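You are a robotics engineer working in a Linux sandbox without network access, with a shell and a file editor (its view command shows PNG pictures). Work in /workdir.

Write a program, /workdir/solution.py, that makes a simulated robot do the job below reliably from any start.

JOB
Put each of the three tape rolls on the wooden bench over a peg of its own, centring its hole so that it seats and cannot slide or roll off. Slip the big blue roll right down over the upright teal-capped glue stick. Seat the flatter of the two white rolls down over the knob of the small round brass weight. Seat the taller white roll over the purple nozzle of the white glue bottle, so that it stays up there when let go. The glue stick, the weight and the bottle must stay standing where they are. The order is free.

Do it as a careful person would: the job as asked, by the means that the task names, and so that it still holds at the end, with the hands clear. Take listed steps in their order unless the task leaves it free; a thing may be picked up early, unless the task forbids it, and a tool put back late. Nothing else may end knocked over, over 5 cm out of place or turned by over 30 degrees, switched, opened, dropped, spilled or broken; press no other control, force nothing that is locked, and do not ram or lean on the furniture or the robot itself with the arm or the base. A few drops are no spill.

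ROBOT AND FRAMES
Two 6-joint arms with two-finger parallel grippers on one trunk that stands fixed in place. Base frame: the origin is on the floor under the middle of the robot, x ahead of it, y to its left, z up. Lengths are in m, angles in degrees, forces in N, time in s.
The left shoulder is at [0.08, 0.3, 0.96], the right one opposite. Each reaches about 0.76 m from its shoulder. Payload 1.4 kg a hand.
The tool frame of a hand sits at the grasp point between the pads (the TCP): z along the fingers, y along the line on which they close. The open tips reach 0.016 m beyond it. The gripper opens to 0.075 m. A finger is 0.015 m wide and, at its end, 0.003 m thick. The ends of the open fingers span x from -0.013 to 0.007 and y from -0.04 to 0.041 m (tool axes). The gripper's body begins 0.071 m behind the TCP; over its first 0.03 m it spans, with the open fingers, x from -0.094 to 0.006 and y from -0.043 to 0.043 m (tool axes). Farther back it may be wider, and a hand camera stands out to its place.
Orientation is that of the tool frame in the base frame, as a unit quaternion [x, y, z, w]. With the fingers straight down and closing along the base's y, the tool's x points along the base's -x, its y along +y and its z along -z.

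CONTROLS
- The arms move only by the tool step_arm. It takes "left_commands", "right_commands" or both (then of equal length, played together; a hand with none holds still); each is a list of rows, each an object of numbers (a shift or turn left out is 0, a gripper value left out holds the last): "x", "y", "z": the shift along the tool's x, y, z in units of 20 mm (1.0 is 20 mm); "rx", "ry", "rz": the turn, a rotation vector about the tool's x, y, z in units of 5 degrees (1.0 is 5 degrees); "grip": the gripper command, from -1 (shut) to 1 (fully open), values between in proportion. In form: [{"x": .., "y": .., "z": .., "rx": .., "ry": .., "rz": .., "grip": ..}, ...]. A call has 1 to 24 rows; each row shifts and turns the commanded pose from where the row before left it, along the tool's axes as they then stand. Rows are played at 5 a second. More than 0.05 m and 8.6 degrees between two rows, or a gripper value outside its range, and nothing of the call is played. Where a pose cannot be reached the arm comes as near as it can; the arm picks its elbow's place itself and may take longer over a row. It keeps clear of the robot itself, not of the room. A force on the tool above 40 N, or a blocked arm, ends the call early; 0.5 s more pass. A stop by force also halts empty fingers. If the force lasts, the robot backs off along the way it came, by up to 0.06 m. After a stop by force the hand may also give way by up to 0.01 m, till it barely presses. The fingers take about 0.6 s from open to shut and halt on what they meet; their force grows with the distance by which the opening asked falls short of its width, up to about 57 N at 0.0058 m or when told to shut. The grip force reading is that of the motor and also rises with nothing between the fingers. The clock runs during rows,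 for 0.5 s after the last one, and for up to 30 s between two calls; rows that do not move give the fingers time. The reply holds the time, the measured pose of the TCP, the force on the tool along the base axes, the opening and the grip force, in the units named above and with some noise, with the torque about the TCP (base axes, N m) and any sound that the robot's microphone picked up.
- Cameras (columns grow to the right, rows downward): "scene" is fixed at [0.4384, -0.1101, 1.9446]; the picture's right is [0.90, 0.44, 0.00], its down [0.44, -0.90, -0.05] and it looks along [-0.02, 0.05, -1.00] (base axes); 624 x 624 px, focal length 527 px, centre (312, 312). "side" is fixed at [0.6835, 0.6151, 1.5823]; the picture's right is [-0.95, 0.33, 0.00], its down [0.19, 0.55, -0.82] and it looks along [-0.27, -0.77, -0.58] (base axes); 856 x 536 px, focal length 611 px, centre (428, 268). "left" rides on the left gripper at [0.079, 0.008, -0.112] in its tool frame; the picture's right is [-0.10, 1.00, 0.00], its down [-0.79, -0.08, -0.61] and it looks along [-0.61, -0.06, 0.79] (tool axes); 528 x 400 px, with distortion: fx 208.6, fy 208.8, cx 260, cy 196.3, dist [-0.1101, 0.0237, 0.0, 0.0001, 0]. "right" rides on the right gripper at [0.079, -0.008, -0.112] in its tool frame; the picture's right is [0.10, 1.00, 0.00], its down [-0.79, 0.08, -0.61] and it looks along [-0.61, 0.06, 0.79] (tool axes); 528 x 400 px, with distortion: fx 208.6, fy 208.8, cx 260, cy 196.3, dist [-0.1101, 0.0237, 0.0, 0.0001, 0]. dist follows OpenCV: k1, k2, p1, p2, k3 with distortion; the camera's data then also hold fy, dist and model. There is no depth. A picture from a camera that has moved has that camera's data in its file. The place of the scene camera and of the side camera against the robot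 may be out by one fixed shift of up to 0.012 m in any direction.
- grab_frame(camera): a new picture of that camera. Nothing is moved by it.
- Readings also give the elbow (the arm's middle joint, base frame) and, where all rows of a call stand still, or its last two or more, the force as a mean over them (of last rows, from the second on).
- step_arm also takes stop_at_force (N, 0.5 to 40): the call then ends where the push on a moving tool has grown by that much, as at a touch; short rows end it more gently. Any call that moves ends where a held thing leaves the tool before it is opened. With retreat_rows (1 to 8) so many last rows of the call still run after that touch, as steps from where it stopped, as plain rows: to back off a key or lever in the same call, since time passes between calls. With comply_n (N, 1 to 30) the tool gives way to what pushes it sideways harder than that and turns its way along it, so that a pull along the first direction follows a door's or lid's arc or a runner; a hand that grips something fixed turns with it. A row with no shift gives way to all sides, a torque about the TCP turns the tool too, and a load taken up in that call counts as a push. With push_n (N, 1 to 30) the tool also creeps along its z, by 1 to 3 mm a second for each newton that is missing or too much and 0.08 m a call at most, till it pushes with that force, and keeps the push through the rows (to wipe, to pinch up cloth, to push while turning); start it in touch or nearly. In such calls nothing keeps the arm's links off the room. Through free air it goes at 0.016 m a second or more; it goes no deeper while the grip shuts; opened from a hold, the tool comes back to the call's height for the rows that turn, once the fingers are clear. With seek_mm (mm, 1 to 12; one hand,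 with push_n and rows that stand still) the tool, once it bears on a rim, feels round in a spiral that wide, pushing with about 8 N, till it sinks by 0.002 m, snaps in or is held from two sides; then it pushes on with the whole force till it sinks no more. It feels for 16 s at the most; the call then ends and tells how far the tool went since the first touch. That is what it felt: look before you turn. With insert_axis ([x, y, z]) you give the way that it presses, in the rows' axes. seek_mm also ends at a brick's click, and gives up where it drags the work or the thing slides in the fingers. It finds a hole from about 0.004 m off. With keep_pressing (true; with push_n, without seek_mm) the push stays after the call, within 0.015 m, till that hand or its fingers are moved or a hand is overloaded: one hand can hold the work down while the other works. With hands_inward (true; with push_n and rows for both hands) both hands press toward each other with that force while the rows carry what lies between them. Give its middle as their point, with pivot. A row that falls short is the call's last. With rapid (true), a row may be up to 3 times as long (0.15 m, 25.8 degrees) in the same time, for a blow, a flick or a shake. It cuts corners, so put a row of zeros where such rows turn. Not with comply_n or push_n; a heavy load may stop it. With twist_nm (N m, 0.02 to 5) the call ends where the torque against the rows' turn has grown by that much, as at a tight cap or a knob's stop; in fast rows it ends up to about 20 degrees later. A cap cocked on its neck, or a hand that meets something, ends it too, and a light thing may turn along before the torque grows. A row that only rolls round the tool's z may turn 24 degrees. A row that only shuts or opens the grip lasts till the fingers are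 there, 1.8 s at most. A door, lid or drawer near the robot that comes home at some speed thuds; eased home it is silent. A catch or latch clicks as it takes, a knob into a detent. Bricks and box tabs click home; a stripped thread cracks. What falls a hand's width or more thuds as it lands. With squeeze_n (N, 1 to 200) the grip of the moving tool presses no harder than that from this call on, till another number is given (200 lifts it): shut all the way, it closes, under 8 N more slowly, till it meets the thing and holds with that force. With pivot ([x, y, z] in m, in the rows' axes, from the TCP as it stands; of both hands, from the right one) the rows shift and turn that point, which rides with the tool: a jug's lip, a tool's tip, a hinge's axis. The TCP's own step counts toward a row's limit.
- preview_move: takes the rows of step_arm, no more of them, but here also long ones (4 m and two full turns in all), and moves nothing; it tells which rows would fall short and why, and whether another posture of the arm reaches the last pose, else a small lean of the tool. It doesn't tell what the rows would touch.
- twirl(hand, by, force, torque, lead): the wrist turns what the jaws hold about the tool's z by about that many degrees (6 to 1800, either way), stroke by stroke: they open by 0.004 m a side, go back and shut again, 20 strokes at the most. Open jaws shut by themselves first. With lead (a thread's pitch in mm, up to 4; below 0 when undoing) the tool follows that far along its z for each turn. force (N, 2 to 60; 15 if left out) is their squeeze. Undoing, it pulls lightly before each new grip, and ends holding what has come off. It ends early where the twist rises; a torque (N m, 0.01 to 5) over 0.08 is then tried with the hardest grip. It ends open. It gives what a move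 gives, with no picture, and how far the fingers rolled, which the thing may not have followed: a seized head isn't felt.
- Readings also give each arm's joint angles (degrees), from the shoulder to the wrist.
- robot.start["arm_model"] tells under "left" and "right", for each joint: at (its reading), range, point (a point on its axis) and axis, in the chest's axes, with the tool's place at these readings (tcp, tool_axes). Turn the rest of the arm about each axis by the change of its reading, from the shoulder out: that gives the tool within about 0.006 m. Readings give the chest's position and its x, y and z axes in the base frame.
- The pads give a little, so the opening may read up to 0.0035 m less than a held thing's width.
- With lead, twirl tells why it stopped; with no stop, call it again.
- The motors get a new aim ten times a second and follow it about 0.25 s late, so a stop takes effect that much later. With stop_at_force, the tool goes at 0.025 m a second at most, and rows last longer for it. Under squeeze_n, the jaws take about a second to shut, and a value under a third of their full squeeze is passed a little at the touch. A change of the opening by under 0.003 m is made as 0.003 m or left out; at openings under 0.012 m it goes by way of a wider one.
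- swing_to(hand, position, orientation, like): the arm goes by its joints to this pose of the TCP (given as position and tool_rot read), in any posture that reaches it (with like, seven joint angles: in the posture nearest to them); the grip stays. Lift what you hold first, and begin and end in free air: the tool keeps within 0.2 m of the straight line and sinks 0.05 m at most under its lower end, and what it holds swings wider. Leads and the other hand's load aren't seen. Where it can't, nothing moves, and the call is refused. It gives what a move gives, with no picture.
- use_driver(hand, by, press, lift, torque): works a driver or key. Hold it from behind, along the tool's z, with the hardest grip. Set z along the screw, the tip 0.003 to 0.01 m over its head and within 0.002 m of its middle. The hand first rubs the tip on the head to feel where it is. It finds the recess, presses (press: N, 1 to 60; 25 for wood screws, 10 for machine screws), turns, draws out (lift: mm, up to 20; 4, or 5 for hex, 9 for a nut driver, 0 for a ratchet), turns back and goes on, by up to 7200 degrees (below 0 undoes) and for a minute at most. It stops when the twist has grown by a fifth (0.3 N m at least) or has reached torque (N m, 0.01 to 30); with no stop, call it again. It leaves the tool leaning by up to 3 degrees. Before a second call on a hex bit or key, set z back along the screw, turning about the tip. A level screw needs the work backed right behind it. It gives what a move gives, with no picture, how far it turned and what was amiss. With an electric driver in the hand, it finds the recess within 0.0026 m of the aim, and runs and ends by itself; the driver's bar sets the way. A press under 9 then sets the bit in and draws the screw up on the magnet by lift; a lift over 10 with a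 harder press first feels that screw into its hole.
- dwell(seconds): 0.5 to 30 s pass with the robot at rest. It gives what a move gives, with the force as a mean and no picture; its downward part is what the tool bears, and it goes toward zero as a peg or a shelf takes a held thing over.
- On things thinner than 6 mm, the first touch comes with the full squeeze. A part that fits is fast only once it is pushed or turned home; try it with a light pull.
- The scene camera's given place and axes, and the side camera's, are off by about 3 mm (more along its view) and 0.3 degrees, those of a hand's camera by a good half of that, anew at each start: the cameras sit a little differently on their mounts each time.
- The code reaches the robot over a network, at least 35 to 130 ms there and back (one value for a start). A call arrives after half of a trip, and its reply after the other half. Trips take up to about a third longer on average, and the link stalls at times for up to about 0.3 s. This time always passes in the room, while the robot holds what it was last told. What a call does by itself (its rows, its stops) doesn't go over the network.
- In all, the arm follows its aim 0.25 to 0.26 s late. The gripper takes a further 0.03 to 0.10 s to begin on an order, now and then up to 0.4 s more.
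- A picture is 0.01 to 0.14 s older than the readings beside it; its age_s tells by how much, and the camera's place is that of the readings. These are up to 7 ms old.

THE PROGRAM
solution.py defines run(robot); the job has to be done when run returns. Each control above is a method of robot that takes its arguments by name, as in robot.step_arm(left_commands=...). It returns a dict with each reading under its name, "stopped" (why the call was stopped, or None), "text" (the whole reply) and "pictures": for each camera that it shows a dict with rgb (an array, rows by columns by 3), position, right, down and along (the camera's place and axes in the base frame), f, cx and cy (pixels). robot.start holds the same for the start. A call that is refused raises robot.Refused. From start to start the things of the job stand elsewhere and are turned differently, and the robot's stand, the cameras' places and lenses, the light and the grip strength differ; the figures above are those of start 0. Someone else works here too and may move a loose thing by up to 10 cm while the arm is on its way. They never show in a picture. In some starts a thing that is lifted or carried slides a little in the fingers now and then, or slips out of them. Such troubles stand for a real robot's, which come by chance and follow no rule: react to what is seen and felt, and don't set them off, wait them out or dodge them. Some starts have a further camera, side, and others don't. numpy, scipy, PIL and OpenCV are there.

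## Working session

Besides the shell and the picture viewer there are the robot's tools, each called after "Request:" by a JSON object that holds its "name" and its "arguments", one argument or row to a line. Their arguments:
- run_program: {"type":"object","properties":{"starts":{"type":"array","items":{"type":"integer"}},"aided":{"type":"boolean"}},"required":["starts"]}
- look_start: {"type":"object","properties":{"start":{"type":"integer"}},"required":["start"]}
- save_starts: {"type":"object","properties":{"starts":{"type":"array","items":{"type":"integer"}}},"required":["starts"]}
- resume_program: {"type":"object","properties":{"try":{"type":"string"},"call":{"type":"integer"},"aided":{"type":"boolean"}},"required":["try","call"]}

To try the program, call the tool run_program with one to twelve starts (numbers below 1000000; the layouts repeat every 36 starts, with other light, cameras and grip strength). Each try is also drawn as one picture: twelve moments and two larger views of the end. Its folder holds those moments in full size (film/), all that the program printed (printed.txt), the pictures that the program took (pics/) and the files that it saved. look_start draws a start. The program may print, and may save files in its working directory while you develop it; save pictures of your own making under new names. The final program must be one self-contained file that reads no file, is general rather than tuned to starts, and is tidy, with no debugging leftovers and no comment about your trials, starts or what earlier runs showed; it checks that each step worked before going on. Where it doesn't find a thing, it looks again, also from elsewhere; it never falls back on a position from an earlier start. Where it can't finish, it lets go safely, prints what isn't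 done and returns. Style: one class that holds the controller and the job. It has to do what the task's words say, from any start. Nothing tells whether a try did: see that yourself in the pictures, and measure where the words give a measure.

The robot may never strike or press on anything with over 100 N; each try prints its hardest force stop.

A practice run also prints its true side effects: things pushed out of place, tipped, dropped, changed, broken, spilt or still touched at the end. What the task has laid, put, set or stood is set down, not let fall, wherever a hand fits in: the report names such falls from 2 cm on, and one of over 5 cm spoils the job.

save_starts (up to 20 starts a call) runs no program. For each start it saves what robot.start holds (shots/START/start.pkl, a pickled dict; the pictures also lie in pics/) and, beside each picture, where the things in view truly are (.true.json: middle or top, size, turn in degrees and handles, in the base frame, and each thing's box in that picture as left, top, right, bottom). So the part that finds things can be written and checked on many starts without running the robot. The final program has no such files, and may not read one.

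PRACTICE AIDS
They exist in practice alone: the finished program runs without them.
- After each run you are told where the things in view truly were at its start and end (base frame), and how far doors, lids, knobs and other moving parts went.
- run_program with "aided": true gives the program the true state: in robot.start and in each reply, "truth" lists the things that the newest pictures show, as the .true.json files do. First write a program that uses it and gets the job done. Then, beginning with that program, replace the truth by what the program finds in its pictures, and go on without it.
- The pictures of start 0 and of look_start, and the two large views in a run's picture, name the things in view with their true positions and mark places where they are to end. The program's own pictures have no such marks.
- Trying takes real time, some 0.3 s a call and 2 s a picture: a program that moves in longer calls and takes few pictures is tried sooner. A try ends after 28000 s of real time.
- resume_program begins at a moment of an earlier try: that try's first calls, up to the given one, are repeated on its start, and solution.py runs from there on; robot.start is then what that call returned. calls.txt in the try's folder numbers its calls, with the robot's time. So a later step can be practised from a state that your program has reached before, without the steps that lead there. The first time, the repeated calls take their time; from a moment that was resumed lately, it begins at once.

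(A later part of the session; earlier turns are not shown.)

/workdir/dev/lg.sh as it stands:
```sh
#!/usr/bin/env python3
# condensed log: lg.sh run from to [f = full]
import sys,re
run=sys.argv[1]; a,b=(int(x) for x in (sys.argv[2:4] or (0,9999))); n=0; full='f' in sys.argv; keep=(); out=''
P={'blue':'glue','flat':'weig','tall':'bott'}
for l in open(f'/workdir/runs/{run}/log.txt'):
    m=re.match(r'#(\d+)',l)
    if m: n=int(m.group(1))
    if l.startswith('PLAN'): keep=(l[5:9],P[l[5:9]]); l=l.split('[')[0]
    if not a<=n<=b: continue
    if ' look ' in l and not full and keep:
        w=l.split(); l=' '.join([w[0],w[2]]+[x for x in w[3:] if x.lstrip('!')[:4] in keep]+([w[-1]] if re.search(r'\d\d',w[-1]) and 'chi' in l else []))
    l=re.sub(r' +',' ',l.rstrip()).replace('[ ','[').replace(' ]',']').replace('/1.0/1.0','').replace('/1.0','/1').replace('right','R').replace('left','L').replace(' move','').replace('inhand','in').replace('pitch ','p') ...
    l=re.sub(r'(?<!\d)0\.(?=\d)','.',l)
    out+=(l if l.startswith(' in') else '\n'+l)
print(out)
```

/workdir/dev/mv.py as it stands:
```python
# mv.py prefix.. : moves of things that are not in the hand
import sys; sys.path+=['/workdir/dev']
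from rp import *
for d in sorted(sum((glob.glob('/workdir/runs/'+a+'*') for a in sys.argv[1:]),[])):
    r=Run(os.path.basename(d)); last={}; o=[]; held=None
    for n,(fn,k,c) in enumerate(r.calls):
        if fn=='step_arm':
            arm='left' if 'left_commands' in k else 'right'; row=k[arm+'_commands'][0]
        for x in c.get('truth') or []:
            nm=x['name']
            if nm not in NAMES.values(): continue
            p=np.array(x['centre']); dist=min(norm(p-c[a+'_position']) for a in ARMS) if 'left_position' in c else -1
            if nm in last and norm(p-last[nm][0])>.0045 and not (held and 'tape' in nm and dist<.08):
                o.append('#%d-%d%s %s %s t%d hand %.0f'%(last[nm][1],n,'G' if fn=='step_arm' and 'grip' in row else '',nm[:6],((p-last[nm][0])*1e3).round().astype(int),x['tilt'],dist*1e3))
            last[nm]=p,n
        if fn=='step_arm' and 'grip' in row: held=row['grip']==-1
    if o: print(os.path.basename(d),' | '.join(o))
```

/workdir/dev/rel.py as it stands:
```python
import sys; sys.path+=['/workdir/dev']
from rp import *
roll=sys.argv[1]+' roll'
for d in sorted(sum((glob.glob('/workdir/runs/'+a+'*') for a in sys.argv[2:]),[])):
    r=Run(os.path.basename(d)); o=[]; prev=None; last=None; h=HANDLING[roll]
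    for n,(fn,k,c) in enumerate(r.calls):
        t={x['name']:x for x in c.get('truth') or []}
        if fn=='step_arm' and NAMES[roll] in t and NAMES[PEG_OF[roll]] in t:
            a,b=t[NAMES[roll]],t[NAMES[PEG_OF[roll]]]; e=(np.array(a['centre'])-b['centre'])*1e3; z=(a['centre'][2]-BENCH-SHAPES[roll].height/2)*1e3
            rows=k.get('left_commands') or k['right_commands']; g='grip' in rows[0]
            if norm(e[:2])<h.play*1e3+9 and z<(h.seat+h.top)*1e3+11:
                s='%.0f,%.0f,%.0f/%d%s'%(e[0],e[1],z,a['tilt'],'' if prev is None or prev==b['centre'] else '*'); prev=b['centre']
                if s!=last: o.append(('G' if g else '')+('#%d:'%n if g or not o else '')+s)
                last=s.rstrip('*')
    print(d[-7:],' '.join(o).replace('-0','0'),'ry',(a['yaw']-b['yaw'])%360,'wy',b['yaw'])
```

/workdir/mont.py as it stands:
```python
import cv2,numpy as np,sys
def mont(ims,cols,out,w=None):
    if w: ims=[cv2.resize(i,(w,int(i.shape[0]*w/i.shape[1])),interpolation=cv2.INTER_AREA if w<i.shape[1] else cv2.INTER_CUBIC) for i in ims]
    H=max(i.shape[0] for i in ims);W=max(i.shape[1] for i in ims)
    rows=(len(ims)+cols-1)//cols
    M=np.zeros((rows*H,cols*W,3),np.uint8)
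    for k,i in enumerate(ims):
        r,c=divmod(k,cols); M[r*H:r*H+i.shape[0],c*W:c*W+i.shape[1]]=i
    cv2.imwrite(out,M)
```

Request:
{"name": "run_program", "arguments": {
  "starts": [8,37,39,40,41,42,43,45,46,47,48,49],
  "aided": true
}}

```text
start 8: the program ran to its end; ended at 298 s after 146 calls; force stops 0; side effects: none; picture: runs/017_start8/film.png
truly, at the start (base frame, m): masking tape middle [0.686, 0.238, 0.892], turned 136.0 degrees; glue stick middle [0.729, 0.054, 0.928], turned -180.0 degrees; narrow tape roll middle [0.552, -0.097, 0.886], turned -107.0 degrees; brass paper weight middle [0.743, -0.013, 0.902], turned 108.0 degrees; medium tape roll middle [0.542, -0.259, 0.892], turned 36.0 degrees; glue bottle middle [0.758, -0.222, 0.967], turned 125.0 degrees; light pad middle [0.71, 0.51, 0.888], turned -90.0 degrees; right press bench drawer middle [0.708, 0.133, 0.741], slid to 0.0 (shut 0.0, open 0.385); light pad key middle [0.62, 0.662, 0.897], slid to -0.0 (shut 0.0, open 0.002)
truly, at the end (base frame, m): masking tape middle [0.712, 0.067, 0.892], turned 131.0 degrees; glue stick middle [0.729, 0.054, 0.928], turned -180.0 degrees; narrow tape roll middle [0.747, -0.01, 0.907], turned -106.0 degrees; brass paper weight middle [0.747, -0.012, 0.902], turned 108.0 degrees; medium tape roll middle [0.757, -0.222, 1.042], turned 58.0 degrees; glue bottle middle [0.758, -0.222, 0.967], turned 124.0 degrees
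truly, parts that move: right press bench drawer slides from 0 (shut) to 385 (open) mm: 0 at the start, 0 to 0 on the way, 0 at the end; light pad key slides from 0 (shut) to 2 (open) mm: -0 at the start, -0 to -0 on the way, -0 at the end; screw press platen slides from 0 (shut) to 60 (open) mm: 0 at the start, 0 to 0 on the way, 0 at the end; screw press bar turns from 0 (shut) to 200 (open) degrees: 0 at the start, 0 to 0 on the way, 0 at the end
Setback: the blue roll has left the fingers.
  at call 74 pick
calls 146 pics 53 t 296.6 real 408

start 37: the program ran to its end; ended at 201 s after 101 calls; force stops 0; side effects: none; picture: runs/017_start37/film.png
truly, at the start (base frame, m): masking tape middle [0.584, 0.168, 0.892], turned -74.0 degrees; glue stick middle [0.503, 0.063, 0.928], turned 82.0 degrees; narrow tape roll middle [0.43, 0.001, 0.886], turned 130.0 degrees; brass paper weight middle [0.5, -0.088, 0.902], turned -64.0 degrees; medium tape roll middle [0.482, -0.198, 0.892], turned -46.0 degrees; glue bottle middle [0.659, -0.162, 0.967], turned -142.0 degrees; light pad middle [0.61, 0.51, 0.888], turned -90.0 degrees; right press bench drawer middle [0.608, 0.133, 0.741], slid to 0.0 (shut 0.0, open 0.385)
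truly, at the end (base frame, m): masking tape middle [0.505, 0.069, 0.892], turned -88.0 degrees; glue stick middle [0.503, 0.063, 0.928], turned 82.0 degrees; narrow tape roll middle [0.501, -0.088, 0.907], turned 117.0 degrees; brass paper weight middle [0.5, -0.088, 0.902], turned -65.0 degrees; medium tape roll middle [0.66, -0.162, 1.042], turned -37.0 degrees; glue bottle middle [0.659, -0.162, 0.967], turned -142.0 degrees; light pad middle [0.61, 0.51, 0.888], turned -90.0 degrees
truly, parts that move: right press bench drawer slides from 0 (shut) to 385 (open) mm: 0 at the start, 0 to 0 on the way, 0 at the end; screw press platen slides from 0 (shut) to 60 (open) mm: 0 at the start, 0 to 0 on the way, 0 at the end; screw press bar turns from 0 (shut) to 200 (open) degrees: 0 at the start, 0 to 0 on the way, 0 at the end
calls 101 pics 40 t 199.3 real 317

start 39: the program ran to its end; ended at 209 s after 98 calls; force stops 0; side effects: none; picture: runs/017_start39/film.png
truly, at the start (base frame, m): masking tape middle [0.507, 0.066, 0.892], turned -65.0 degrees; glue stick middle [0.623, -0.053, 0.928], turned 76.0 degrees; narrow tape roll middle [0.417, -0.116, 0.886], turned -8.0 degrees; brass paper weight middle [0.678, -0.137, 0.902], turned 133.0 degrees; medium tape roll middle [0.529, -0.27, 0.892], turned -42.0 degrees; glue bottle middle [0.503, -0.138, 0.967], turned -113.0 degrees; light pad middle [0.61, 0.46, 0.888], turned -90.0 degrees; light pad key middle [0.52, 0.612, 0.897], slid to -0.0 (shut 0.0, open 0.002); right press bench drawer middle [0.608, 0.083, 0.741], slid to 0.0 (shut 0.0, open 0.385)
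truly, at the end (base frame, m): masking tape middle [0.615, -0.049, 0.892], turned -81.0 degrees; glue stick middle [0.623, -0.053, 0.928], turned 76.0 degrees; narrow tape roll middle [0.679, -0.137, 0.907], turned -11.0 degrees; brass paper weight middle [0.678, -0.137, 0.902], turned 133.0 degrees; medium tape roll middle [0.503, -0.138, 1.042], turned -26.0 degrees; glue bottle middle [0.503, -0.138, 0.967], turned -113.0 degrees; light pad middle [0.61, 0.46, 0.888], turned -90.0 degrees; light pad key middle [0.52, 0.612, 0.897], slid to -0.0 (shut 0.0, open 0.002)
truly, parts that move: light pad key slides from 0 (shut) to 2 (open) mm: -0 at the start, -0 to -0 on the way, -0 at the end; right press bench drawer slides from 0 (shut) to 385 (open) mm: 0 at the start, 0 to 0 on the way, 0 at the end; screw press platen slides from 0 (shut) to 60 (open) mm: 0 at the start, 0 to 0 on the way, 0 at the end; screw press bar turns from 0 (shut) to 200 (open) degrees: 0 at the start, 0 to 0 on the way, 0 at the end
calls 98 pics 37 t 207.7 real 319

start 40: the program ran to its end; ended at 208 s after 103 calls; force stops 0; side effects: none; picture: runs/017_start40/film.png
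truly, at the start (base frame, m): masking tape middle [0.601, 0.214, 0.892], turned 174.0 degrees; glue stick middle [0.512, 0.085, 0.928], turned -43.0 degrees; narrow tape roll middle [0.467, -0.041, 0.886], turned 60.0 degrees; brass paper weight middle [0.59, 0.099, 0.902], turned 58.0 degrees; medium tape roll middle [0.458, -0.283, 0.892], turned 30.0 degrees; glue bottle middle [0.562, -0.146, 0.967], turned -149.0 degrees; light pad middle [0.61, 0.51, 0.888], turned -90.0 degrees; right press bench drawer middle [0.608, 0.133, 0.741], slid to 0.0 (shut 0.0, open 0.385); light pad key middle [0.52, 0.662, 0.897], slid to -0.0 (shut 0.0, open 0.002)
truly, at the end (base frame, m): masking tape middle [0.506, 0.08, 0.892], turned 113.0 degrees; glue stick middle [0.512, 0.085, 0.928], turned -43.0 degrees; narrow tape roll middle [0.592, 0.098, 0.907], turned 99.0 degrees; brass paper weight middle [0.59, 0.099, 0.902], turned 58.0 degrees; medium tape roll middle [0.562, -0.147, 1.042], turned 45.0 degrees; glue bottle middle [0.562, -0.146, 0.967], turned -149.0 degrees; light pad middle [0.61, 0.51, 0.888], turned -90.0 degrees
truly, parts that move: right press bench drawer slides from 0 (shut) to 385 (open) mm: 0 at the start, 0 to 0 on the way, 0 at the end; light pad key slides from 0 (shut) to 2 (open) mm: -0 at the start, -0 to -0 on the way, -0 at the end; screw press platen slides from 0 (shut) to 60 (open) mm: 0 at the start, 0 to 0 on the way, 0 at the end; screw press bar turns from 0 (shut) to 200 (open) degrees: 0 at the start, 0 to 0 on the way, 0 at the end
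calls 103 pics 38 t 207.3 real 330

start 41: the program ran to its end; ended at 188 s after 95 calls; force stops 0; side effects: none; picture: runs/017_start41/film.png
truly, at the start (base frame, m): masking tape middle [0.547, 0.221, 0.892], turned -162.0 degrees; glue stick middle [0.65, 0.07, 0.928], turned 71.0 degrees; narrow tape roll middle [0.534, 0.043, 0.886], turned 154.0 degrees; brass paper weight middle [0.599, -0.046, 0.902], turned 81.0 degrees; medium tape roll middle [0.574, -0.13, 0.892], turned 15.0 degrees; glue bottle middle [0.589, -0.266, 0.967], turned 70.0 degrees; light pad middle [0.71, 0.51, 0.888], turned -90.0 degrees; right press bench drawer middle [0.708, 0.133, 0.741], slid to 0.0 (shut 0.0, open 0.385); light pad key middle [0.62, 0.662, 0.897], slid to -0.0 (shut 0.0, open 0.002)
truly, at the end (base frame, m): masking tape middle [0.65, 0.077, 0.892], turned -173.0 degrees; glue stick middle [0.65, 0.07, 0.928], turned 71.0 degrees; narrow tape roll middle [0.599, -0.046, 0.907], turned 143.0 degrees; brass paper weight middle [0.6, -0.046, 0.902], turned 81.0 degrees; medium tape roll middle [0.593, -0.266, 1.042], turned 0.0 degrees; glue bottle middle [0.589, -0.266, 0.967], turned 70.0 degrees
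truly, parts that move: right press bench drawer slides from 0 (shut) to 385 (open) mm: 0 at the start, 0 to 0 on the way, 0 at the end; light pad key slides from 0 (shut) to 2 (open) mm: -0 at the start, -0 to -0 on the way, -0 at the end; screw press platen slides from 0 (shut) to 60 (open) mm: 0 at the start, 0 to 0 on the way, 0 at the end; screw press bar turns from 0 (shut) to 200 (open) degrees: 0 at the start, 0 to 0 on the way, 0 at the end
calls 95 pics 35 t 187.4 real 291

start 42: the program ran to its end; ended at 212 s after 104 calls; force stops 0; side effects: none; picture: runs/017_start42/film.png
truly, at the start (base frame, m): masking tape middle [0.462, 0.076, 0.892], turned 55.0 degrees; glue stick middle [0.645, -0.026, 0.928], turned 3.0 degrees; narrow tape roll middle [0.49, -0.06, 0.886], turned -84.0 degrees; brass paper weight middle [0.616, -0.102, 0.902], turned 1.0 degrees; medium tape roll middle [0.506, -0.172, 0.892], turned -27.0 degrees; glue bottle middle [0.545, -0.323, 0.967], turned 68.0 degrees; light pad middle [0.61, 0.46, 0.888], turned -90.0 degrees; light pad key middle [0.52, 0.612, 0.897], slid to -0.0 (shut 0.0, open 0.002); right press bench drawer middle [0.608, 0.083, 0.741], slid to 0.0 (shut 0.0, open 0.385)
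truly, at the end (base frame, m): masking tape middle [0.644, -0.016, 0.892], turned 58.0 degrees; glue stick middle [0.645, -0.026, 0.928], turned 3.0 degrees; narrow tape roll middle [0.616, -0.102, 0.907], turned -93.0 degrees; brass paper weight middle [0.616, -0.102, 0.902], turned 1.0 degrees; medium tape roll middle [0.546, -0.323, 1.042], turned -46.0 degrees; glue bottle middle [0.545, -0.323, 0.967], turned 68.0 degrees; light pad middle [0.61, 0.46, 0.888], turned -90.0 degrees; light pad key middle [0.52, 0.612, 0.897], slid to -0.0 (shut 0.0, open 0.002)
truly, parts that move: light pad key slides from 0 (shut) to 2 (open) mm: -0 at the start, -0 to -0 on the way, -0 at the end; right press bench drawer slides from 0 (shut) to 385 (open) mm: 0 at the start, 0 to 0 on the way, 0 at the end; screw press platen slides from 0 (shut) to 60 (open) mm: 0 at the start, 0 to 0 on the way, 0 at the end; screw press bar turns from 0 (shut) to 200 (open) degrees: 0 at the start, 0 to 0 on the way, 0 at the end
calls 104 pics 38 t 210.7 real 313

start 43: the program ran to its end; ended at 216 s after 109 calls; force stops 0; side effects: none; picture: runs/017_start43/film.png
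truly, at the start (base frame, m): masking tape middle [0.478, 0.219, 0.892], turned -54.0 degrees; glue stick middle [0.528, 0.035, 0.928], turned 61.0 degrees; narrow tape roll middle [0.499, -0.033, 0.886], turned -40.0 degrees; brass paper weight middle [0.646, -0.15, 0.902], turned -130.0 degrees; medium tape roll middle [0.408, -0.113, 0.892], turned 140.0 degrees; glue bottle middle [0.645, -0.252, 0.967], turned 26.0 degrees; light pad middle [0.61, 0.51, 0.888], turned -90.0 degrees; right press bench drawer middle [0.608, 0.133, 0.741], slid to 0.0 (shut 0.0, open 0.385); light pad key middle [0.52, 0.662, 0.897], slid to -0.0 (shut 0.0, open 0.002)
truly, at the end (base frame, m): masking tape middle [0.523, 0.029, 0.892], turned -73.0 degrees; glue stick middle [0.528, 0.035, 0.928], turned 61.0 degrees; narrow tape roll middle [0.645, -0.151, 0.907], turned -67.0 degrees; brass paper weight middle [0.646, -0.15, 0.902], turned -130.0 degrees; medium tape roll middle [0.647, -0.252, 1.042], turned 117.0 degrees; glue bottle middle [0.645, -0.252, 0.967], turned 26.0 degrees; light pad middle [0.61, 0.51, 0.888], turned -90.0 degrees
truly, parts that move: right press bench drawer slides from 0 (shut) to 385 (open) mm: 0 at the start, 0 to 0 on the way, 0 at the end; light pad key slides from 0 (shut) to 2 (open) mm: -0 at the start, -0 to -0 on the way, -0 at the end; screw press platen slides from 0 (shut) to 60 (open) mm: 0 at the start, 0 to 0 on the way, 0 at the end; screw press bar turns from 0 (shut) to 200 (open) degrees: 0 at the start, 0 to 0 on the way, 0 at the end
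calls 109 pics 41 t 214.3 real 319

start 45: the program ran to its end; ended at 211 s after 107 calls; force stops 0; side effects: none; picture: runs/017_start45/film.png
truly, at the start (base frame, m): masking tape middle [0.501, 0.121, 0.892], turned 109.0 degrees; glue stick middle [0.627, 0.06, 0.928], turned -100.0 degrees; narrow tape roll middle [0.507, -0.013, 0.886], turned -32.0 degrees; brass paper weight middle [0.646, -0.091, 0.902], turned -5.0 degrees; medium tape roll middle [0.607, -0.184, 0.892], turned 79.0 degrees; glue bottle middle [0.643, -0.28, 0.967], turned 26.0 degrees; light pad middle [0.61, 0.51, 0.888], turned -90.0 degrees; right press bench drawer middle [0.608, 0.133, 0.741], slid to 0.0 (shut 0.0, open 0.385); light pad key middle [0.52, 0.662, 0.897], slid to -0.0 (shut 0.0, open 0.002)
truly, at the end (base frame, m): masking tape middle [0.622, 0.055, 0.892], turned 108.0 degrees; glue stick middle [0.627, 0.06, 0.928], turned -100.0 degrees; narrow tape roll middle [0.645, -0.092, 0.907], turned -46.0 degrees; brass paper weight middle [0.644, -0.092, 0.902], turned -4.0 degrees; medium tape roll middle [0.646, -0.279, 1.042], turned 80.0 degrees; glue bottle middle [0.643, -0.28, 0.967], turned 26.0 degrees; light pad middle [0.61, 0.51, 0.888], turned -90.0 degrees
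truly, parts that move: right press bench drawer slides from 0 (shut) to 385 (open) mm: 0 at the start, 0 to 0 on the way, 0 at the end; light pad key slides from 0 (shut) to 2 (open) mm: -0 at the start, -0 to -0 on the way, -0 at the end; screw press platen slides from 0 (shut) to 60 (open) mm: 0 at the start, 0 to 0 on the way, 0 at the end; screw press bar turns from 0 (shut) to 200 (open) degrees: 0 at the start, 0 to 0 on the way, 0 at the end
calls 107 pics 37 t 210.6 real 307

start 46: the program ran to its end; ended at 210 s after 106 calls; force stops 0; side effects: none; picture: runs/017_start46/film.png
truly, at the start (base frame, m): masking tape middle [0.4, 0.175, 0.892], turned 5.0 degrees; glue stick middle [0.612, 0.131, 0.928], turned -40.0 degrees; narrow tape roll middle [0.469, 0.036, 0.886], turned -147.0 degrees; brass paper weight middle [0.553, 0.008, 0.902], turned 107.0 degrees; medium tape roll middle [0.503, -0.142, 0.892], turned 109.0 degrees; glue bottle middle [0.599, -0.075, 0.967], turned 20.0 degrees; right press bench drawer middle [0.558, 0.183, 0.741], slid to 0.0 (shut 0.0, open 0.385); light pad middle [0.56, 0.56, 0.888], turned -90.0 degrees; silicone release board middle [0.75, 0.255, 0.88], turned 0.0 degrees
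truly, at the end (base frame, m): masking tape middle [0.592, 0.126, 0.892], turned -24.0 degrees; glue stick middle [0.612, 0.131, 0.928], turned -40.0 degrees; narrow tape roll middle [0.554, 0.008, 0.907], turned -145.0 degrees; brass paper weight middle [0.553, 0.008, 0.902], turned 107.0 degrees; medium tape roll middle [0.597, -0.074, 1.042], turned 112.0 degrees; glue bottle middle [0.599, -0.075, 0.967], turned 20.0 degrees; light pad middle [0.56, 0.56, 0.888], turned -90.0 degrees
truly, parts that move: right press bench drawer slides from 0 (shut) to 385 (open) mm: 0 at the start, 0 to 0 on the way, 0 at the end; screw press platen slides from 0 (shut) to 60 (open) mm: 0 at the start, 0 to 0 on the way, 0 at the end; screw press bar turns from 0 (shut) to 200 (open) degrees: 0 at the start, 0 to 0 on the way, 0 at the end
calls 106 pics 36 t 209.4 real 327

start 47: the program ran to its end; ended at 196 s after 100 calls; force stops 0; side effects: none; picture: runs/017_start47/film.png
truly, at the start (base frame, m): masking tape middle [0.517, 0.227, 0.892], turned 68.0 degrees; glue stick middle [0.651, 0.095, 0.928], turned -76.0 degrees; narrow tape roll middle [0.477, 0.038, 0.886], turned -87.0 degrees; brass paper weight middle [0.61, -0.017, 0.902], turned -173.0 degrees; medium tape roll middle [0.445, -0.104, 0.892], turned 119.0 degrees; glue bottle middle [0.626, -0.177, 0.967], turned 117.0 degrees; light pad middle [0.61, 0.51, 0.888], turned -90.0 degrees; right press bench drawer middle [0.608, 0.133, 0.741], slid to 0.0 (shut 0.0, open 0.385); light pad key middle [0.52, 0.662, 0.897], slid to -0.0 (shut 0.0, open 0.002)
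truly, at the end (base frame, m): masking tape middle [0.642, 0.104, 0.893], turned 67.0 degrees; glue stick middle [0.651, 0.095, 0.928], turned -76.0 degrees; narrow tape roll middle [0.61, -0.015, 0.907], turned -85.0 degrees; brass paper weight middle [0.609, -0.016, 0.902], turned -173.0 degrees; medium tape roll middle [0.626, -0.177, 1.042], turned 105.0 degrees; glue bottle middle [0.626, -0.177, 0.967], turned 117.0 degrees; light pad middle [0.61, 0.51, 0.888], turned -90.0 degrees
truly, parts that move: right press bench drawer slides from 0 (shut) to 385 (open) mm: 0 at the start, 0 to 0 on the way, 0 at the end; light pad key slides from 0 (shut) to 2 (open) mm: -0 at the start, -0 to -0 on the way, -0 at the end; screw press platen slides from 0 (shut) to 60 (open) mm: 0 at the start, 0 to 0 on the way, 0 at the end; screw press bar turns from 0 (shut) to 200 (open) degrees: 0 at the start, 0 to 0 on the way, 0 at the end
calls 100 pics 36 t 195.8 real 296

start 48: the program ran to its end; ended at 194 s after 96 calls; force stops 0; side effects: none; picture: runs/017_start48/film.png
truly, at the start (base frame, m): masking tape middle [0.528, 0.142, 0.892], turned 161.0 degrees; glue stick middle [0.55, 0.031, 0.928], turned 33.0 degrees; narrow tape roll middle [0.489, -0.051, 0.886], turned -115.0 degrees; brass paper weight middle [0.661, -0.242, 0.902], turned -23.0 degrees; medium tape roll middle [0.479, -0.204, 0.892], turned -165.0 degrees; glue bottle middle [0.668, -0.155, 0.967], turned 149.0 degrees; light pad middle [0.61, 0.41, 0.888], turned -90.0 degrees; light pad key middle [0.52, 0.562, 0.897], slid to -0.0 (shut 0.0, open 0.002); right press bench drawer middle [0.608, 0.033, 0.741], slid to 0.0 (shut 0.0, open 0.385)
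truly, at the end (base frame, m): masking tape middle [0.55, 0.038, 0.892], turned 152.0 degrees; glue stick middle [0.55, 0.031, 0.928], turned 33.0 degrees; narrow tape roll middle [0.659, -0.242, 0.907], turned -119.0 degrees; brass paper weight middle [0.661, -0.242, 0.902], turned -23.0 degrees; medium tape roll middle [0.668, -0.155, 1.042], turned -155.0 degrees; glue bottle middle [0.668, -0.155, 0.967], turned 149.0 degrees; light pad middle [0.61, 0.41, 0.888], turned -90.0 degrees; light pad key middle [0.52, 0.562, 0.897], slid to -0.0 (shut 0.0, open 0.002)
truly, parts that move: light pad key slides from 0 (shut) to 2 (open) mm: -0 at the start, -0 to -0 on the way, -0 at the end; right press bench drawer slides from 0 (shut) to 385 (open) mm: 0 at the start, 0 to 0 on the way, 0 at the end; screw press platen slides from 0 (shut) to 60 (open) mm: 0 at the start, 0 to 0 on the way, 0 at the end; screw press bar turns from 0 (shut) to 200 (open) degrees: 0 at the start, 0 to 0 on the way, 0 at the end
calls 96 pics 35 t 193.6 real 286

start 49: the program ran to its end; ended at 192 s after 98 calls; force stops 0; side effects: none; picture: runs/017_start49/film.png
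truly, at the start (base frame, m): masking tape middle [0.551, 0.228, 0.892], turned -25.0 degrees; glue stick middle [0.516, 0.112, 0.928], turned 36.0 degrees; narrow tape roll middle [0.417, 0.029, 0.886], turned -81.0 degrees; brass paper weight middle [0.575, -0.064, 0.902], turned -39.0 degrees; medium tape roll middle [0.429, -0.076, 0.892], turned -44.0 degrees; glue bottle middle [0.554, -0.286, 0.967], turned 74.0 degrees; light pad middle [0.61, 0.51, 0.888], turned -90.0 degrees; right press bench drawer middle [0.608, 0.133, 0.741], slid to 0.0 (shut 0.0, open 0.385); light pad key middle [0.52, 0.662, 0.897], slid to -0.0 (shut 0.0, open 0.002)
truly, at the end (base frame, m): masking tape middle [0.515, 0.121, 0.892], turned -38.0 degrees; glue stick middle [0.516, 0.112, 0.928], turned 36.0 degrees; narrow tape roll middle [0.574, -0.065, 0.907], turned -99.0 degrees; brass paper weight middle [0.575, -0.064, 0.902], turned -39.0 degrees; medium tape roll middle [0.556, -0.285, 1.042], turned -73.0 degrees; glue bottle middle [0.554, -0.286, 0.967], turned 75.0 degrees; light pad middle [0.61, 0.51, 0.888], turned -90.0 degrees
truly, parts that move: right press bench drawer slides from 0 (shut) to 385 (open) mm: 0 at the start, 0 to 0 on the way, 0 at the end; light pad key slides from 0 (shut) to 2 (open) mm: -0 at the start, -0 to -0 on the way, -0 at the end; screw press platen slides from 0 (shut) to 60 (open) mm: 0 at the start, 0 to 0 on the way, 0 at the end; screw press bar turns from 0 (shut) to 200 (open) degrees: 0 at the start, 0 to 0 on the way, 0 at the end
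calls 98 pics 38 t 190.0 real 295
```

```bash
cd /workdir && python3 dev/lg.sh 017_start8 0 146 | cut -c1-170 && python3 dev/mv.py 017
```

```text
#1 look scene blue:.89 weig:.80/.8/1 glue:.91/.9/1 bott:.92 tall:.30/.5/1 chi 0,0,0,0,0,0
#2 L 12 [0. 0. 101.2] off [-.3 -.4 .2]
#3 L 14 [-122.4 2.7 90.1] off [-.3 .9 -1.1]
#4 R 13 [0. 0. 108.9] off [-.4 -.2 -0.]
#5 R 14 [-127. .9 85.8] off [-.1 .2 -1.]
#6 look L flat:.96 tall:.98/.9/1 blue:.93 glue:.91/1/.5 weig:.85/.8/1 bott:1.00/.8/1 chi 6,1,2,1,2,1,1,1
#7 look R flat:.88 tall:.98 bott:.88/.7/1 glue:.83/.6/.6 blue:.79 chi 0,2,0,0,0,1,2
#8 look scene flat:.99 tall:1.00 bott:.93 !weig:.52/.9/1 glue:.98/.9/1 blue:.90 chi 1,0,2,0,0
#9 look sflat:.97 tall:.99 blue:.88 glue:.96/.9/1 weig:.92 bott:.98/.9/1 chi 1,1,0,1,1,0
PLAN flat roll R cost 153.7 p60 heading 23 66.4s
STEP pick
#10 grip R {'grip': .8666666666666669} .0701
#11 R 20 [323.5 80.4 -111.2] off [-.1 -1.8 .7]
#12 R flat:.86 weig:.92/.9/1
#13 R 5 [1.7 3.1 -37.5] off [-1. -.7 -2.4]
#14 R flat:.93/.9/1 weig:.90/.8/1
#15 R 3 [.9 .7 -22.8] off [.2 0. -.1]
#16 R flat:.91/.4/1 weig:.89/.4/.6
#17 R 2 [-.3 .8 -10.8] off [2. -.3 1.]
#18 grip R {'grip': -1.0} .0506
#19 R 5 [0. 0. 35.] off [-.6 .9 -1.3]
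#20 R weig:.96/.9/.7 flat:.96/.8/.8 in [7.5 -0. 18.6] p60.9 s-.0 t1.1 rel [-192.7 -85. 33.1] err [-.8 1.7 -1.1] [.8 1.6 -.1]
STEP seat
#21 scene !weig:.48/.9/1
#22 sweig:.87
#23 R 14 [133.8 2. 28.5] off [-1.7 1.4 1.5]
#24 R weig:.96 flat:.96/.7/.9 in [7.5 0. 18.8] p59.7 s-.0 t12.8 rel [-70.4 -24.7 66.3] err [-.3 1.4 -1.1] [.3 1.6 -.1]
#25 R 8 [69. -5. -1.7] off [-.8 1.4 .7]
#26 R weig:.98 flat:.91/.8/.9 in [8.1 0. 18.4] p60.9 s.0 t11.6 rel [-6.6 -.9 64.5] err [-1.8 1.2 -.8] [-.1 1.6 -.1]
#27 R 1 [1. -1.8 -6.7] off [.6 -.5 2.8]
#28 R 2 [-.6 .9 -8.9] off [-.3 -1.5 .5]
#29 R 1 [.3 1.7 -.5] off [.1 -1.4 1.4]
#30 R 1 [-.1 1.4 -1.4] off [.3 -1.4 1.8]
#31 R 1 [-.3 1.5 -1.8] off [-1.2 -.3 -5.6]
#32 R weig:.95 flat:.87/.8/.8 in [7.5 -.1 17.5] p59.2 s.0 t12.1 rel [-6.8 -2.9 46.8] err [-2.2 1.2 -.5] [-.2 1.6 -.1]
#33 R 1 [2.2 0. 5.1] off [.3 .2 -6.3]
#34 R 1 [-.2 .4 6.2] off [-.1 .3 -1.1]
#35 R weig:.78 flat:.89/.8/.8 in [9.5 0. 17.3] p63.8 s.0 t6.0 rel [-6.4 -2.9 47.8] err [-2.9 .3 -2.4] [.1 1.5 -.1]
#36 R 2 [.3 .2 2.7] off [1.2 .4 2.9]
#37 R 1 [-1.2 -.4 -3.3] off [-.1 -.7 2.7]
#38 R 1 [.1 .7 -2.8] off [.2 1. 2.1]
#39 R weig:.95/.9/1 flat:.88/.8/.8 in [8.2 -0. 17.9] p60.6 s.0 t14.3 rel [-4.4 -.9 55.] err [-2.7 2. -1.4] [0. 1.4 -.1]
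#40 R 1 [-.4 -.9 -2.5] off [1. -.3 3.]
#41 R 1 [-1. .3 -3.] off [-.7 -.3 -2.]
#42 R weig:.92 flat:.86/.8/.9 in [7.6 -.1 17.6] p60.5 s.0 t10.6 rel [-5.9 -2.1 49.7] err [-1.9 .8 -.6] [-0. 1.4 -.1]
#43 R 8 [7.2 -.3 -15.1] off [-1.1 .3 8.2]
#44 R 3 [0. 0. 21.5] off [-.3 -0. -9.3]
#45 scene
#46 sweig:1.00/1/.4
#47 R 3 [-5.5 .2 9.] off [-.4 .3 -5.4]
#48 R weig:.91 flat:.88/.8/.8 in [7.3 0. 17.5] p58.8 s-.0 t12.9 rel [-7.2 -2.6 59.6] err [-2. .4 .2] [-.5 .5 -.1]
#49 R 1 [1.3 -.4 -7.] off [1.5 .2 15.9]
#50 R 3 [-1.5 -.3 -16.] off [.4 .4 -5.8]
#51 R 1 [-.5 -.4 5.8] off [-.5 -.5 -1.8]
#52 R weig:.81 flat:.83/.8/.9 in [7.6 .1 17.] p58.8 s-.0 t9.6 rel [-7.9 -4.1 48.9] err [-3. -1.1 -.3] [-.2 .4 -.1]
#53 R 1 [1.8 .8 2.8] off [.1 .6 -2.1]
#54 R weig:.79 flat:.86/.8/.8 in [8.1 0. 17.2] p58.9 s-.0 t10.0 rel [-7.1 -2. 49.] err [-2.9 -1.1 -.3] [.1 .4 -.1]
#55 R 1 [.3 -.9 2.9] off [-0. -.1 -2.3]
#56 R weig:.77 flat:.86/.8/.9 in [8. .1 17.3] p59.0 s.0 t9.5 rel [-6.6 -2.5 50.] err [-3.3 -1.6 -.2] [.3 .3 -.1]
#57 R 8 [8.2 -.3 -15.2] off [.9 -.2 5.]
#58 grip R {'grip': .7600000000000002} .0656
#59 R 1 [0. 0. 2.5] off [.5 .2 6.7]
#60 R flat:.98/.9/1 weig:.74/1/.9 0,23,0,3,2,2
STEP park
#62 R 30 [-464.8 -276.3 139.2] off [.1 .2 3.9]
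#63 scene flat:.87 weig:.77/.8/.6 0,2,2,15,1,0
PLAN blue roll L cost 61.2 p51 heading 4 13.8s
STEP pick
#64 grip L {'grip': .1200000000000001} .0421
#66 L 24 [413.9 7.8 -115.1] off [-0. -.3 1.5]
#67 L blue:.89 glue:.93/.9/1
#68 L 4 [4.7 .2 -27.6] off [-1.5 .2 -.6]
#69 L blue:.96 glue:.87/.9/1
#70 L 4 [1.1 .1 -24.7] off [1.1 -.7 .3]
#71 L blue:.98/1/.9 glue:.94/.9/.9
#72 L 2 [-1. .1 -10.6] off [.4 -.9 -.2]
#73 grip L {'grip': -1.0} .0189
FAILED pick
STEP lift
#75 L 6 [0. 0. 40.] off [.3 1. -5.2]
STEP park
#77 L 24 [-411.4 3.9 112.5] off [-2.1 -.2 .4]
#78 scene glue:.94/.9/1 blue:.89
#79 sblue:.88 glue:.96/.9/1
PLAN blue roll L cost 83.0 p54 heading 4 9.1s
STEP pick
#80 grip L {'grip': .1200000000000001} .0419
#82 L 24 [406.7 9.8 -106.2] off [.2 -.8 -4.3]
#83 L blue:.89 glue:.92/.9/1
#84 L 5 [-.4 1.6 -35.4] off [.2 -.7 4.]
#85 L blue:.97 glue:.91/.8/1
#86 L 4 [-.2 .7 -29.4] off [-.2 1.3 -2.1]
#87 L blue:.88/1/.9 glue:.91/.8/1
#88 L 2 [-.1 -1.3 -8.] off [.7 1. 2.]
#89 L 1 [-.7 -1.1 -2.] off [.1 .5 -1.6]
#90 L 1 [-.2 -.5 1.5] off [-.1 2. 1.]
#91 L 1 [0. -2.1 -1.1] off [-.9 .3 -1.1]
#92 grip L {'grip': -1.0} .0198
#93 L 5 [0. 0. 35.] off [-4.5 .1 -12.]
#94 L glue:.89 blue:.89/1/.8 in [13.6 -45.5 11.9] p50.1 s.0 t2.2 rel [-52.7 185.1 22.] err [-1. -1.1 -.4] [-1.9 -1.2 .5]
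STEP seat
#95 scene glue:.94/.9/1
#96 L 11 [20.6 -106.9 69.3] off [-1.9 -0. -5.1]
#97 L glue:.92/.0/.7 blue:.94/1/.8 in [13.7 -45.5 12.1] p49.9 s-.0 t16.4 rel [-61.7 76.5 86.8] err [-1.1 -.9 -.1] [-1.9 -1.2 .5]
#98 L 10 [65.8 -43.6 37.3] off [-1. 0. -0.]
#99 L glue:.89/.9/.7 blue:.92/1/.8 in [13.5 -45.5 11.8] p49.4 s.0 t24.4 rel [-15.3 13.5 124.9] err [-2.3 -1.7 .3] [-1.9 -1.1 .5]
#100 L 1 [2.1 -.7 -7.5] off [-.9 .9 2.7]
#101 L glue:.95/.9/.8 blue:.93/1/.8 in [13.4 -45.5 11.7] p49.3 s-.0 t23.3 rel [-15.1 12.5 120.3] err [-1.9 -1.7 .8] [-1.9 -1.1 .5]
#102 L 8 [1.6 .1 -24.6] off [-.4 -1.3 6.4]
#103 L 5 [2.7 2.1 -39.4] off [.4 -1.4 2.8]
#104 L 4 [1. 1.8 -29.5] off [-.8 -.4 -7.3]
#105 L 1 [1.4 .7 -7.7] off [-9. 1. -26.4]
#106 grip L {'grip': -.28} .027
#107 L 17 [0. 0. 132.] off [4.3 .5 17.8]
#108 L blue:1.00/1/.3 glue:.98/1/.7 1,18,4,3,2,2
STEP park
#110 L 25 [-411.9 159.4 26.5] off [-.7 -.3 .3]
#111 scene blue:.88/1/.9 glue:.94/.9/1
PLAN tall roll R cost 8.4 p78 heading -15 .1s
STEP pick
#112 grip R {'grip': .8666666666666669} .0696
#113 R 17 [263.7 -25.5 -113.5] off [3.5 .7 -1.6]
#114 R tall:.81 bott:.81/.9/.9
#115 R 6 [-3. -.7 -40.2] off [-4.4 -.5 -6.6]
#116 R 64
#117 R 3 [4.6 .5 -17.8] off [-.3 .1 .3]
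#118 R
#119 R 2 [.4 -.1 -10.] off [.1 -0. -1.7]
#120 R 1 [-.1 0. 1.8] off [1.7 .3 8.5]
#121 R 2 [-1.6 -.2 -8.4] off [-.4 .2 -2.2]
#122 R 1 [.4 -.2 2.2] off [1.6 1.2 3.3]
#123 grip R {'grip': -1.0} .0475
#124 R 5 [0. 0. 35.] off [2.6 .6 .6]
#125 R tall:.99/.9/.8 in [16.2 0. 12.3] p78.5 s.0 t.3 rel [-212.8 -34.4 35.9] err [-3.9 .5 .3] [-4. -0. .7]
STEP seat
#126 scene bott:.90
#127 R 21 [135.3 6.1 158.2] off [-2. .7 1.5]
#128 R bott:.98/.9/1 tall:.95/.7/.9 in [19.5 0. 13.3] p81.2 s-.0 t3.3 rel [-78.7 -7.2 193.5] err [-2.4 .6 .9] [-4.1 -.1 .7]
#129 R 9 [78.1 -1.9 .9] off [-.4 .6 3.7]
#130 R bott:.97/.8/1 tall:.97/.5/.9 in [19.5 0. 13.2] p80.1 s-.0 t7.1 rel [-.5 .2 198.9] err [-3.1 -.2 .2] [-4.1 -.1 .7]
#131 R 2 [1.5 -.1 -9.3] off [0. -.2 2.3]
#132 R 1 [-0. .5 -7.7] off [-.4 -.1 -5.5]
#133 R 1 [.4 .2 5.8] off [.4 -.3 1.]
#134 R bott:.97/.8/1 tall:.84/.6/.9 in [19.7 0. 13.4] p80.0 s.0 t4.7 rel [.7 -.4 184.9] err [-3.3 .4 .2] [-4. -.1 .7]
#135 R 8 [-.1 .5 -19.6] off [1.4 -.4 -3.5]
#136 R 2 [-.2 .4 -9.1] off [1. .4 1.1]
#137 R 1 [-.8 -.4 -3.] off [.1 .4 .5]
#138 grip R {'grip': .7600000000000002} .0664
#139 R 8 [0. 0. 60.] off [2.1 .3 .2]
#140 R tall:.89/.9/1
STEP park
#142 R 27 [-478.3 -71.6 -31.3] off [-1.7 .1 -4.3]
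#143 scene tall:.94
#144 stall:.98 !bott:.95/.0/.5
#145 L tall:.85 0,46,0,0,0,3,2
#146 R tall:.88 !bott:.82/.7/.5
017_start46 #44-45 maskin [-11  -2 -13] t0 hand 80
```

View /workdir/runs/017_start8/film.png

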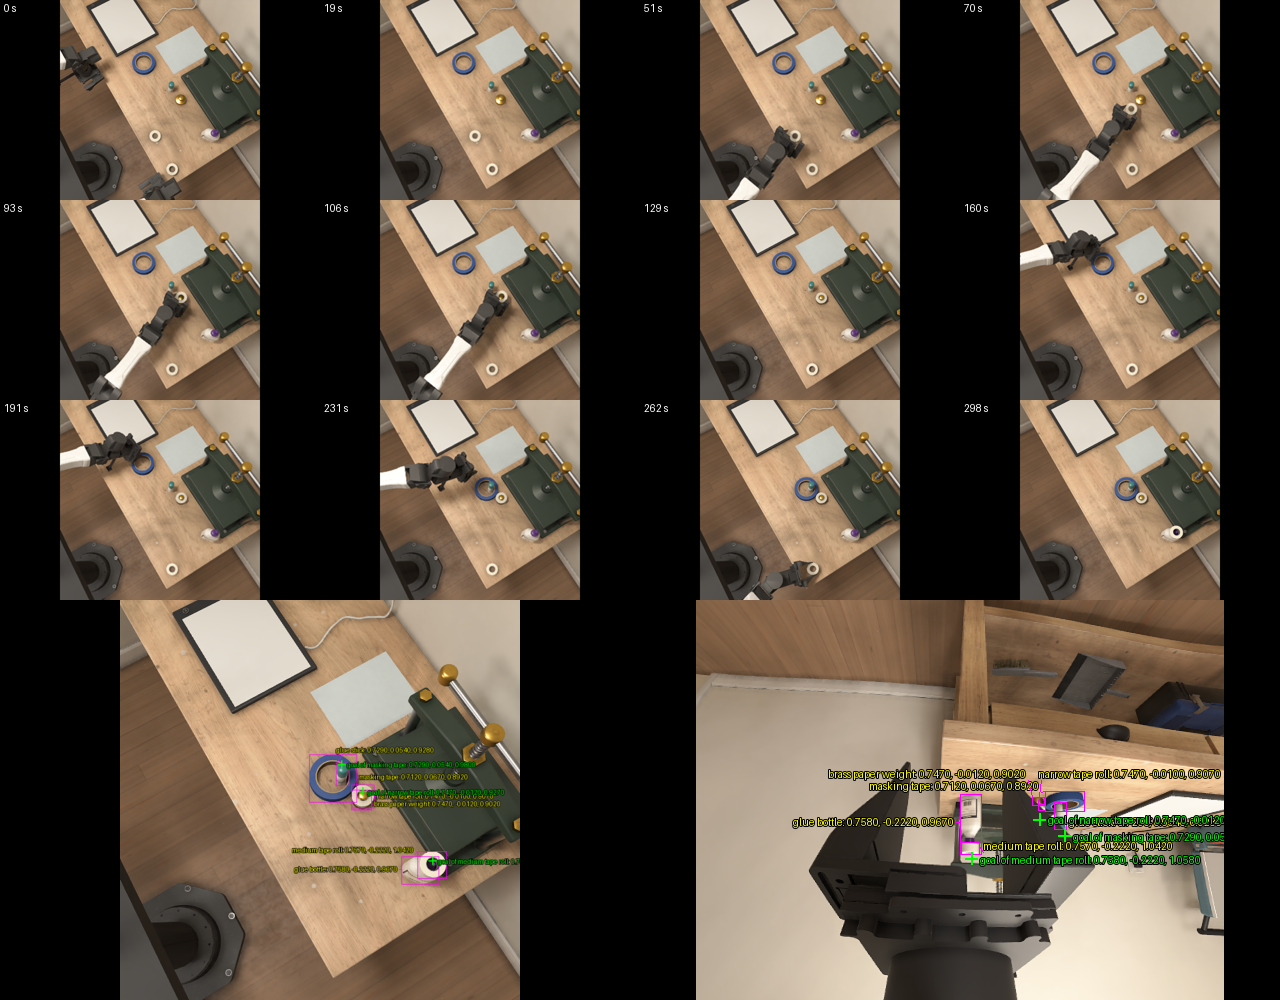

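```bash
cd /workdir && python3 dev/lg.sh 017_start46 9 50 | cut -c1-170 && python3 dev/rel.py blue 017 && cat dev/rp.py
```

```text
#9 grip L {'grip': .1200000000000001} .042
#10 L 15 [194.6 -79.9 -117.3] off [2. -.6 -.6]
#11 L blue:.91/1/.9 glue:.91/.8/.6
#12 L 5 [.1 -2. -34.1] off [-1.2 -.4 -2.7]
#13 L blue:.89 glue:.90/.8/.5
#14 L 3 [1.7 .4 -22.2] off [-1.2 -1. -.4]
#15 L blue:.96/1/.9 glue:.84/.6/.4
#16 L 2 [1.5 1. -9.8] off [-.9 -.7 .4]
#17 grip L {'grip': -1.0} .0178
#18 L 5 [0. 0. 35.] off [-3.4 -.4 -.7]
#19 L blue:.99/1/.8 in [13.8 45.5 15.9] p44.9 s-.0 t.6 rel [-215.1 44.1 33.5] err [4.6 -5.1 -.6] [4.6 -5.1 .8]
STEP seat
#20 scene glue:.90/.9/1
#21 L 15 [96.8 30.2 85.] off [-4.1 -.9 -7.5]
#22 L !glue:.43/.0/.7 blue:.56/.9/.9 in [19.8 45.5 25.6] p34.7 s-.0 t27.1 rel [-94.9 30.3 102.1] err [-2.1 -1. 1.6] [4.7 -5. .8]
#23 scene glue:.92/.9/1
#24 L 9 [80. -2.5 19.2] off [.7 1.7 .7]
#25 L glue:.95/.9/.5 blue:.53/.9/.9 in [21.5 45.5 24.9] p35.2 s.0 t17.7 rel [-18.9 2.1 118.6] err [-1.8 .7 2.8] [5. -4.7 .8]
#26 L 1 [1.8 -1.3 -6.8] off [.4 -.2 -2.9]
#27 L glue:.97/.0/.4 blue:.51/.9/.9 in [21.7 45.5 24.1] p35.5 s-.0 t16.8 rel [-18.1 1.7 108.9] err [-2.5 1.3 2.2] [5.4 -4.6 .8]
#28 L 8 [1.3 -1.3 -19.2] off [.2 .2 5.7]
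#29 L 5 [3.1 -1.3 -39.4] off [2.6 -1.6 2.]
#30 L 5 [-.1 .8 -36.6] off [2. 1.3 3.9]
#31 L 3 [-1. -1.7 -17.3] off [4.7 1.1 8.7]
#32 L 2 [-4.3 -1.3 -12.5] off [4.8 -1. 10.1]
#33 L 1 [-7. 1.8 2.2] off [5.4 .2 -2.9]
#34 L 2 [-4.5 -.6 -11.2] off [9.3 1.1 10.]
#35 L 2 [-9.1 .2 2.4] off [2. -.9 -2.7]
#36 L 2 [-1.1 .6 -11.] off [2.4 -1.1 4.1]
#37 L 1 [-2.1 1. -7.4] off [2.6 -.5 5.9]
#38 L 1 [-3.8 -1.6 1.9] off [2.7 -.2 -2.5]
#39 L 1 [-2.1 -0. -6.6] off [2.6 1. 5.4]
#40 L 1 [-1.8 -.1 2.] off [1.3 1.1 -2.]
#41 L 1 [-.7 -1.4 -6.6] off [1.4 .4 5.9]
#42 L 1 [-3.4 .2 1.8] off [2.6 .9 -2.2]
#43 L 1 [-2. -1.2 -6.5] off [2.5 -.6 5.5]
#44 grip L {'grip': -.28} .0269
#45 L 11 [0. 0. 94.3] off [-11.8 1.5 -32.3]
#46 L !blue:.32/.0/.9 !glue:.43/.0/1 308
STEP park
#47 L 21 [-286. 210.5 107.4] off [-3.7 1.6 -12.6]
#48 scene blue:.86/1/.9 glue:.93/.9/1
PLAN flat roll L cost 14.7 p42 heading -32 1.4s
STEP pick
#49 grip L {'grip': .8666666666666669} .0703
#50 L 20 [312.3 -117.9 -99.3] off [-1.3 -2.7 2.8]
start37 #58:-1,7,94/13 -1,5,55/7 1,6,24/3 1,6,11/1 0,6,4/1 G#63:2,6,0/0 ry 190.0 wy 82.0
start39 #61:-9,3,91/16 -7,5,51/10 -7,5,21/6 -5,6,10/5 -7,5,4/4 G#66:-8,4,0/0 ry 203.0 wy 76.0
start40 #54:-5,-5,105/34 -10,-2,90/16 -9,-4,51/10 -8,-4,19/7 -8,-5,5/5 -6,-6,5/5 G#69:-6,-5,0/0 ry 156.0 wy -43.0
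start41 #27:-4,6,89/15 -2,8,48/8 -1,7,19/5 0,7,6/3 1,7,5/3 G#32:0,7,0/0 ry 116.0 wy 71.0
start42 #93:-4,10,90/16 -1,9,54/10 0,12,21/6 -1,12,7/3 -1,11,3/3 G#98:-1,10,0/0 ry 55.0 wy 3.0
start43 #96:-7,-1,91/16 -7,-3,52/10 -6,-2,19/5 -4,-4,8/4 -6,-6,5/3 G#101:-5,-6,0/0 ry 226.0 wy 61.0
start45 #29:-8,-2,92/16 -7,-4,56/9 -5,-3,22/5 -3,-6,9/3 -4,-5,7/3 G#34:-5,-5,0/0 ry 208.0 wy -100.0
start46 #26:-13,-2,107/18 -12,-3,94/17 -10,-5,56/12 -9,-3,24/7 -6,-4,19/9 -6,-4,18/10 -2,-4,18/10 -8,-2,18/10 -8,-3,14/14 -8,-3,13/14 -9,-3,13/14 -20,-5,0/0 ry 16.0 wy -40.0
start47 #27:-13,10,90/16 -11,9,50/9 -11,10,21/5 -9,9,7/4 -10,9,4/3 G#32:-9,9,1/1 ry 143.0 wy -76.0
start48 #25:-3,7,89/15 0,6,51/9 1,7,20/5 0,6,6/3 0,6,4/3 G#30:0,7,0/0 ry 119.0 wy 33.0
start49 #27:-4,8,91/16 0,8,53/9 1,8,22/6 0,9,8/4 0,8,4/3 G#32:-1,9,0/0 ry 286.0 wy 36.0
_start8 #102:-19,13,102/22 -16,12,64/20 -18,12,24/15* -17,13,26/15* G#106:-17,13,0/0 ry 311.0 wy -180.0
import sys,os,glob,copy; sys.path+=['/workdir']
from solution import *
import solution as S
from mont import *
class Refused(Exception): pass
class Run:
    def __init__(s,name):
        s.dir='/workdir/runs/'+name; d=pickle.load(open(s.dir+'/calls.pkl','rb')); s.calls,s.moves=d[:2]; s.snaps={x[0]:x[1:] for x in d[2]} if len(d)>2 else {}
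        files=[f for f in sorted(glob.glob(s.dir+'/pics/*.png'),key=lambda f:int(os.path.basename(f).split('_')[0])) if not os.path.basename(f).startswith('000')]
        s.file=dict(zip([i for i,c in enumerate(s.calls) if c[0]=='grab_frame'],files))
        s.Refused=Refused; s.i=0; s.start=s.reply(0)
    def reply(s,i):
        r=copy.deepcopy(s.calls[i][2])
        for c,p in r['pictures'].items(): p['rgb']=cv2.imread(s.file[i] if i else f'{s.dir}/pics/000_{c}.png')[...,::-1]
        return r
    def nxt(s,**k): s.i+=1; return s.reply(s.i)
    step_arm=grab_frame=nxt
    def job(s,n):
        cam,wanted,d=s.snaps[n]; j=Dev.__new__(Dev); j.__dict__.update(copy.deepcopy(d)); s.i=n-1
        j.__dict__.setdefault('unsettled',d.get('released'))
        if j.load and not hasattr(j.load,'pinched'):
            k=n
            while any(m<k for m in s.snaps) and s.snaps[max(m for m in s.snaps if m<k)][2]['load']: k=max(m for m in s.snaps if m<k)
            g=s.snaps[k][2]['load'].grasp.copy(); j.load.pinched=transform(g,PAD[None])[0]
        j.robot=Spy(s); j.robot.n=n-1; j.chi=[]
        for c in s.calls[:n+1]:
            for x in c[2].get('truth') or []: j.robot.truth[x['name']]=x
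        return j,cam,wanted
    def look(s,n):
        j,cam,w=s.job(n); LOG.clear(); j.seen=j.look(cam,w).seen; Dev.snaps.clear(); return j
def draw(j,zoom=1,box=None,dots=True):
    v=j.view; im=v.rgb[...,::-1]
    x0,y0,w,h=box or (0,0,im.shape[1],im.shape[0])
    im=cv2.resize(cv2.copyMakeBorder(im,200,200,200,200,0)[y0+200:y0+h+200,x0+200:x0+w+200],None,fx=zoom,fy=zoom,interpolation=cv2.INTER_CUBIC)
    if dots:
      for t in j.things()+([j.carried()] if j.load else []):
        P,N,_=visible_outline(v,t,[o for o in j.screens(t.name) if o.name!=t.name])
        for p in project(v,P)[::1 if zoom>2 else 2]: cv2.circle(im,tuple(np.int32(((p+.5-[x0,y0])*zoom-.5)*16)),16 if zoom>2 else 8,(0,255,0) if t.name in j.seen else (0,0,255),-1,cv2.LINE_AA,4)
    cv2.putText(im,str(j.robot.n),(4,16),0,.5,(255,0,255),1)
    return im
if __name__=='__main__':
    r=Run(sys.argv[1]); mode=sys.argv[2]; ims=[]
    for n in map(int,sys.argv[3:]):
        j=r.look(n)
        if 'v' in mode: print('\n'.join(LOG))
        ims.append(draw(j,4,(190,100,130,130) if j.view.camera=='right' else (200,100,130,130),'n' not in mode) if 'z' in mode else draw(j,dots='n' not in mode))
    mont(ims,min(3,len(ims)),'/workdir/v/a.png',520 if len(ims)>2 else None)
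```

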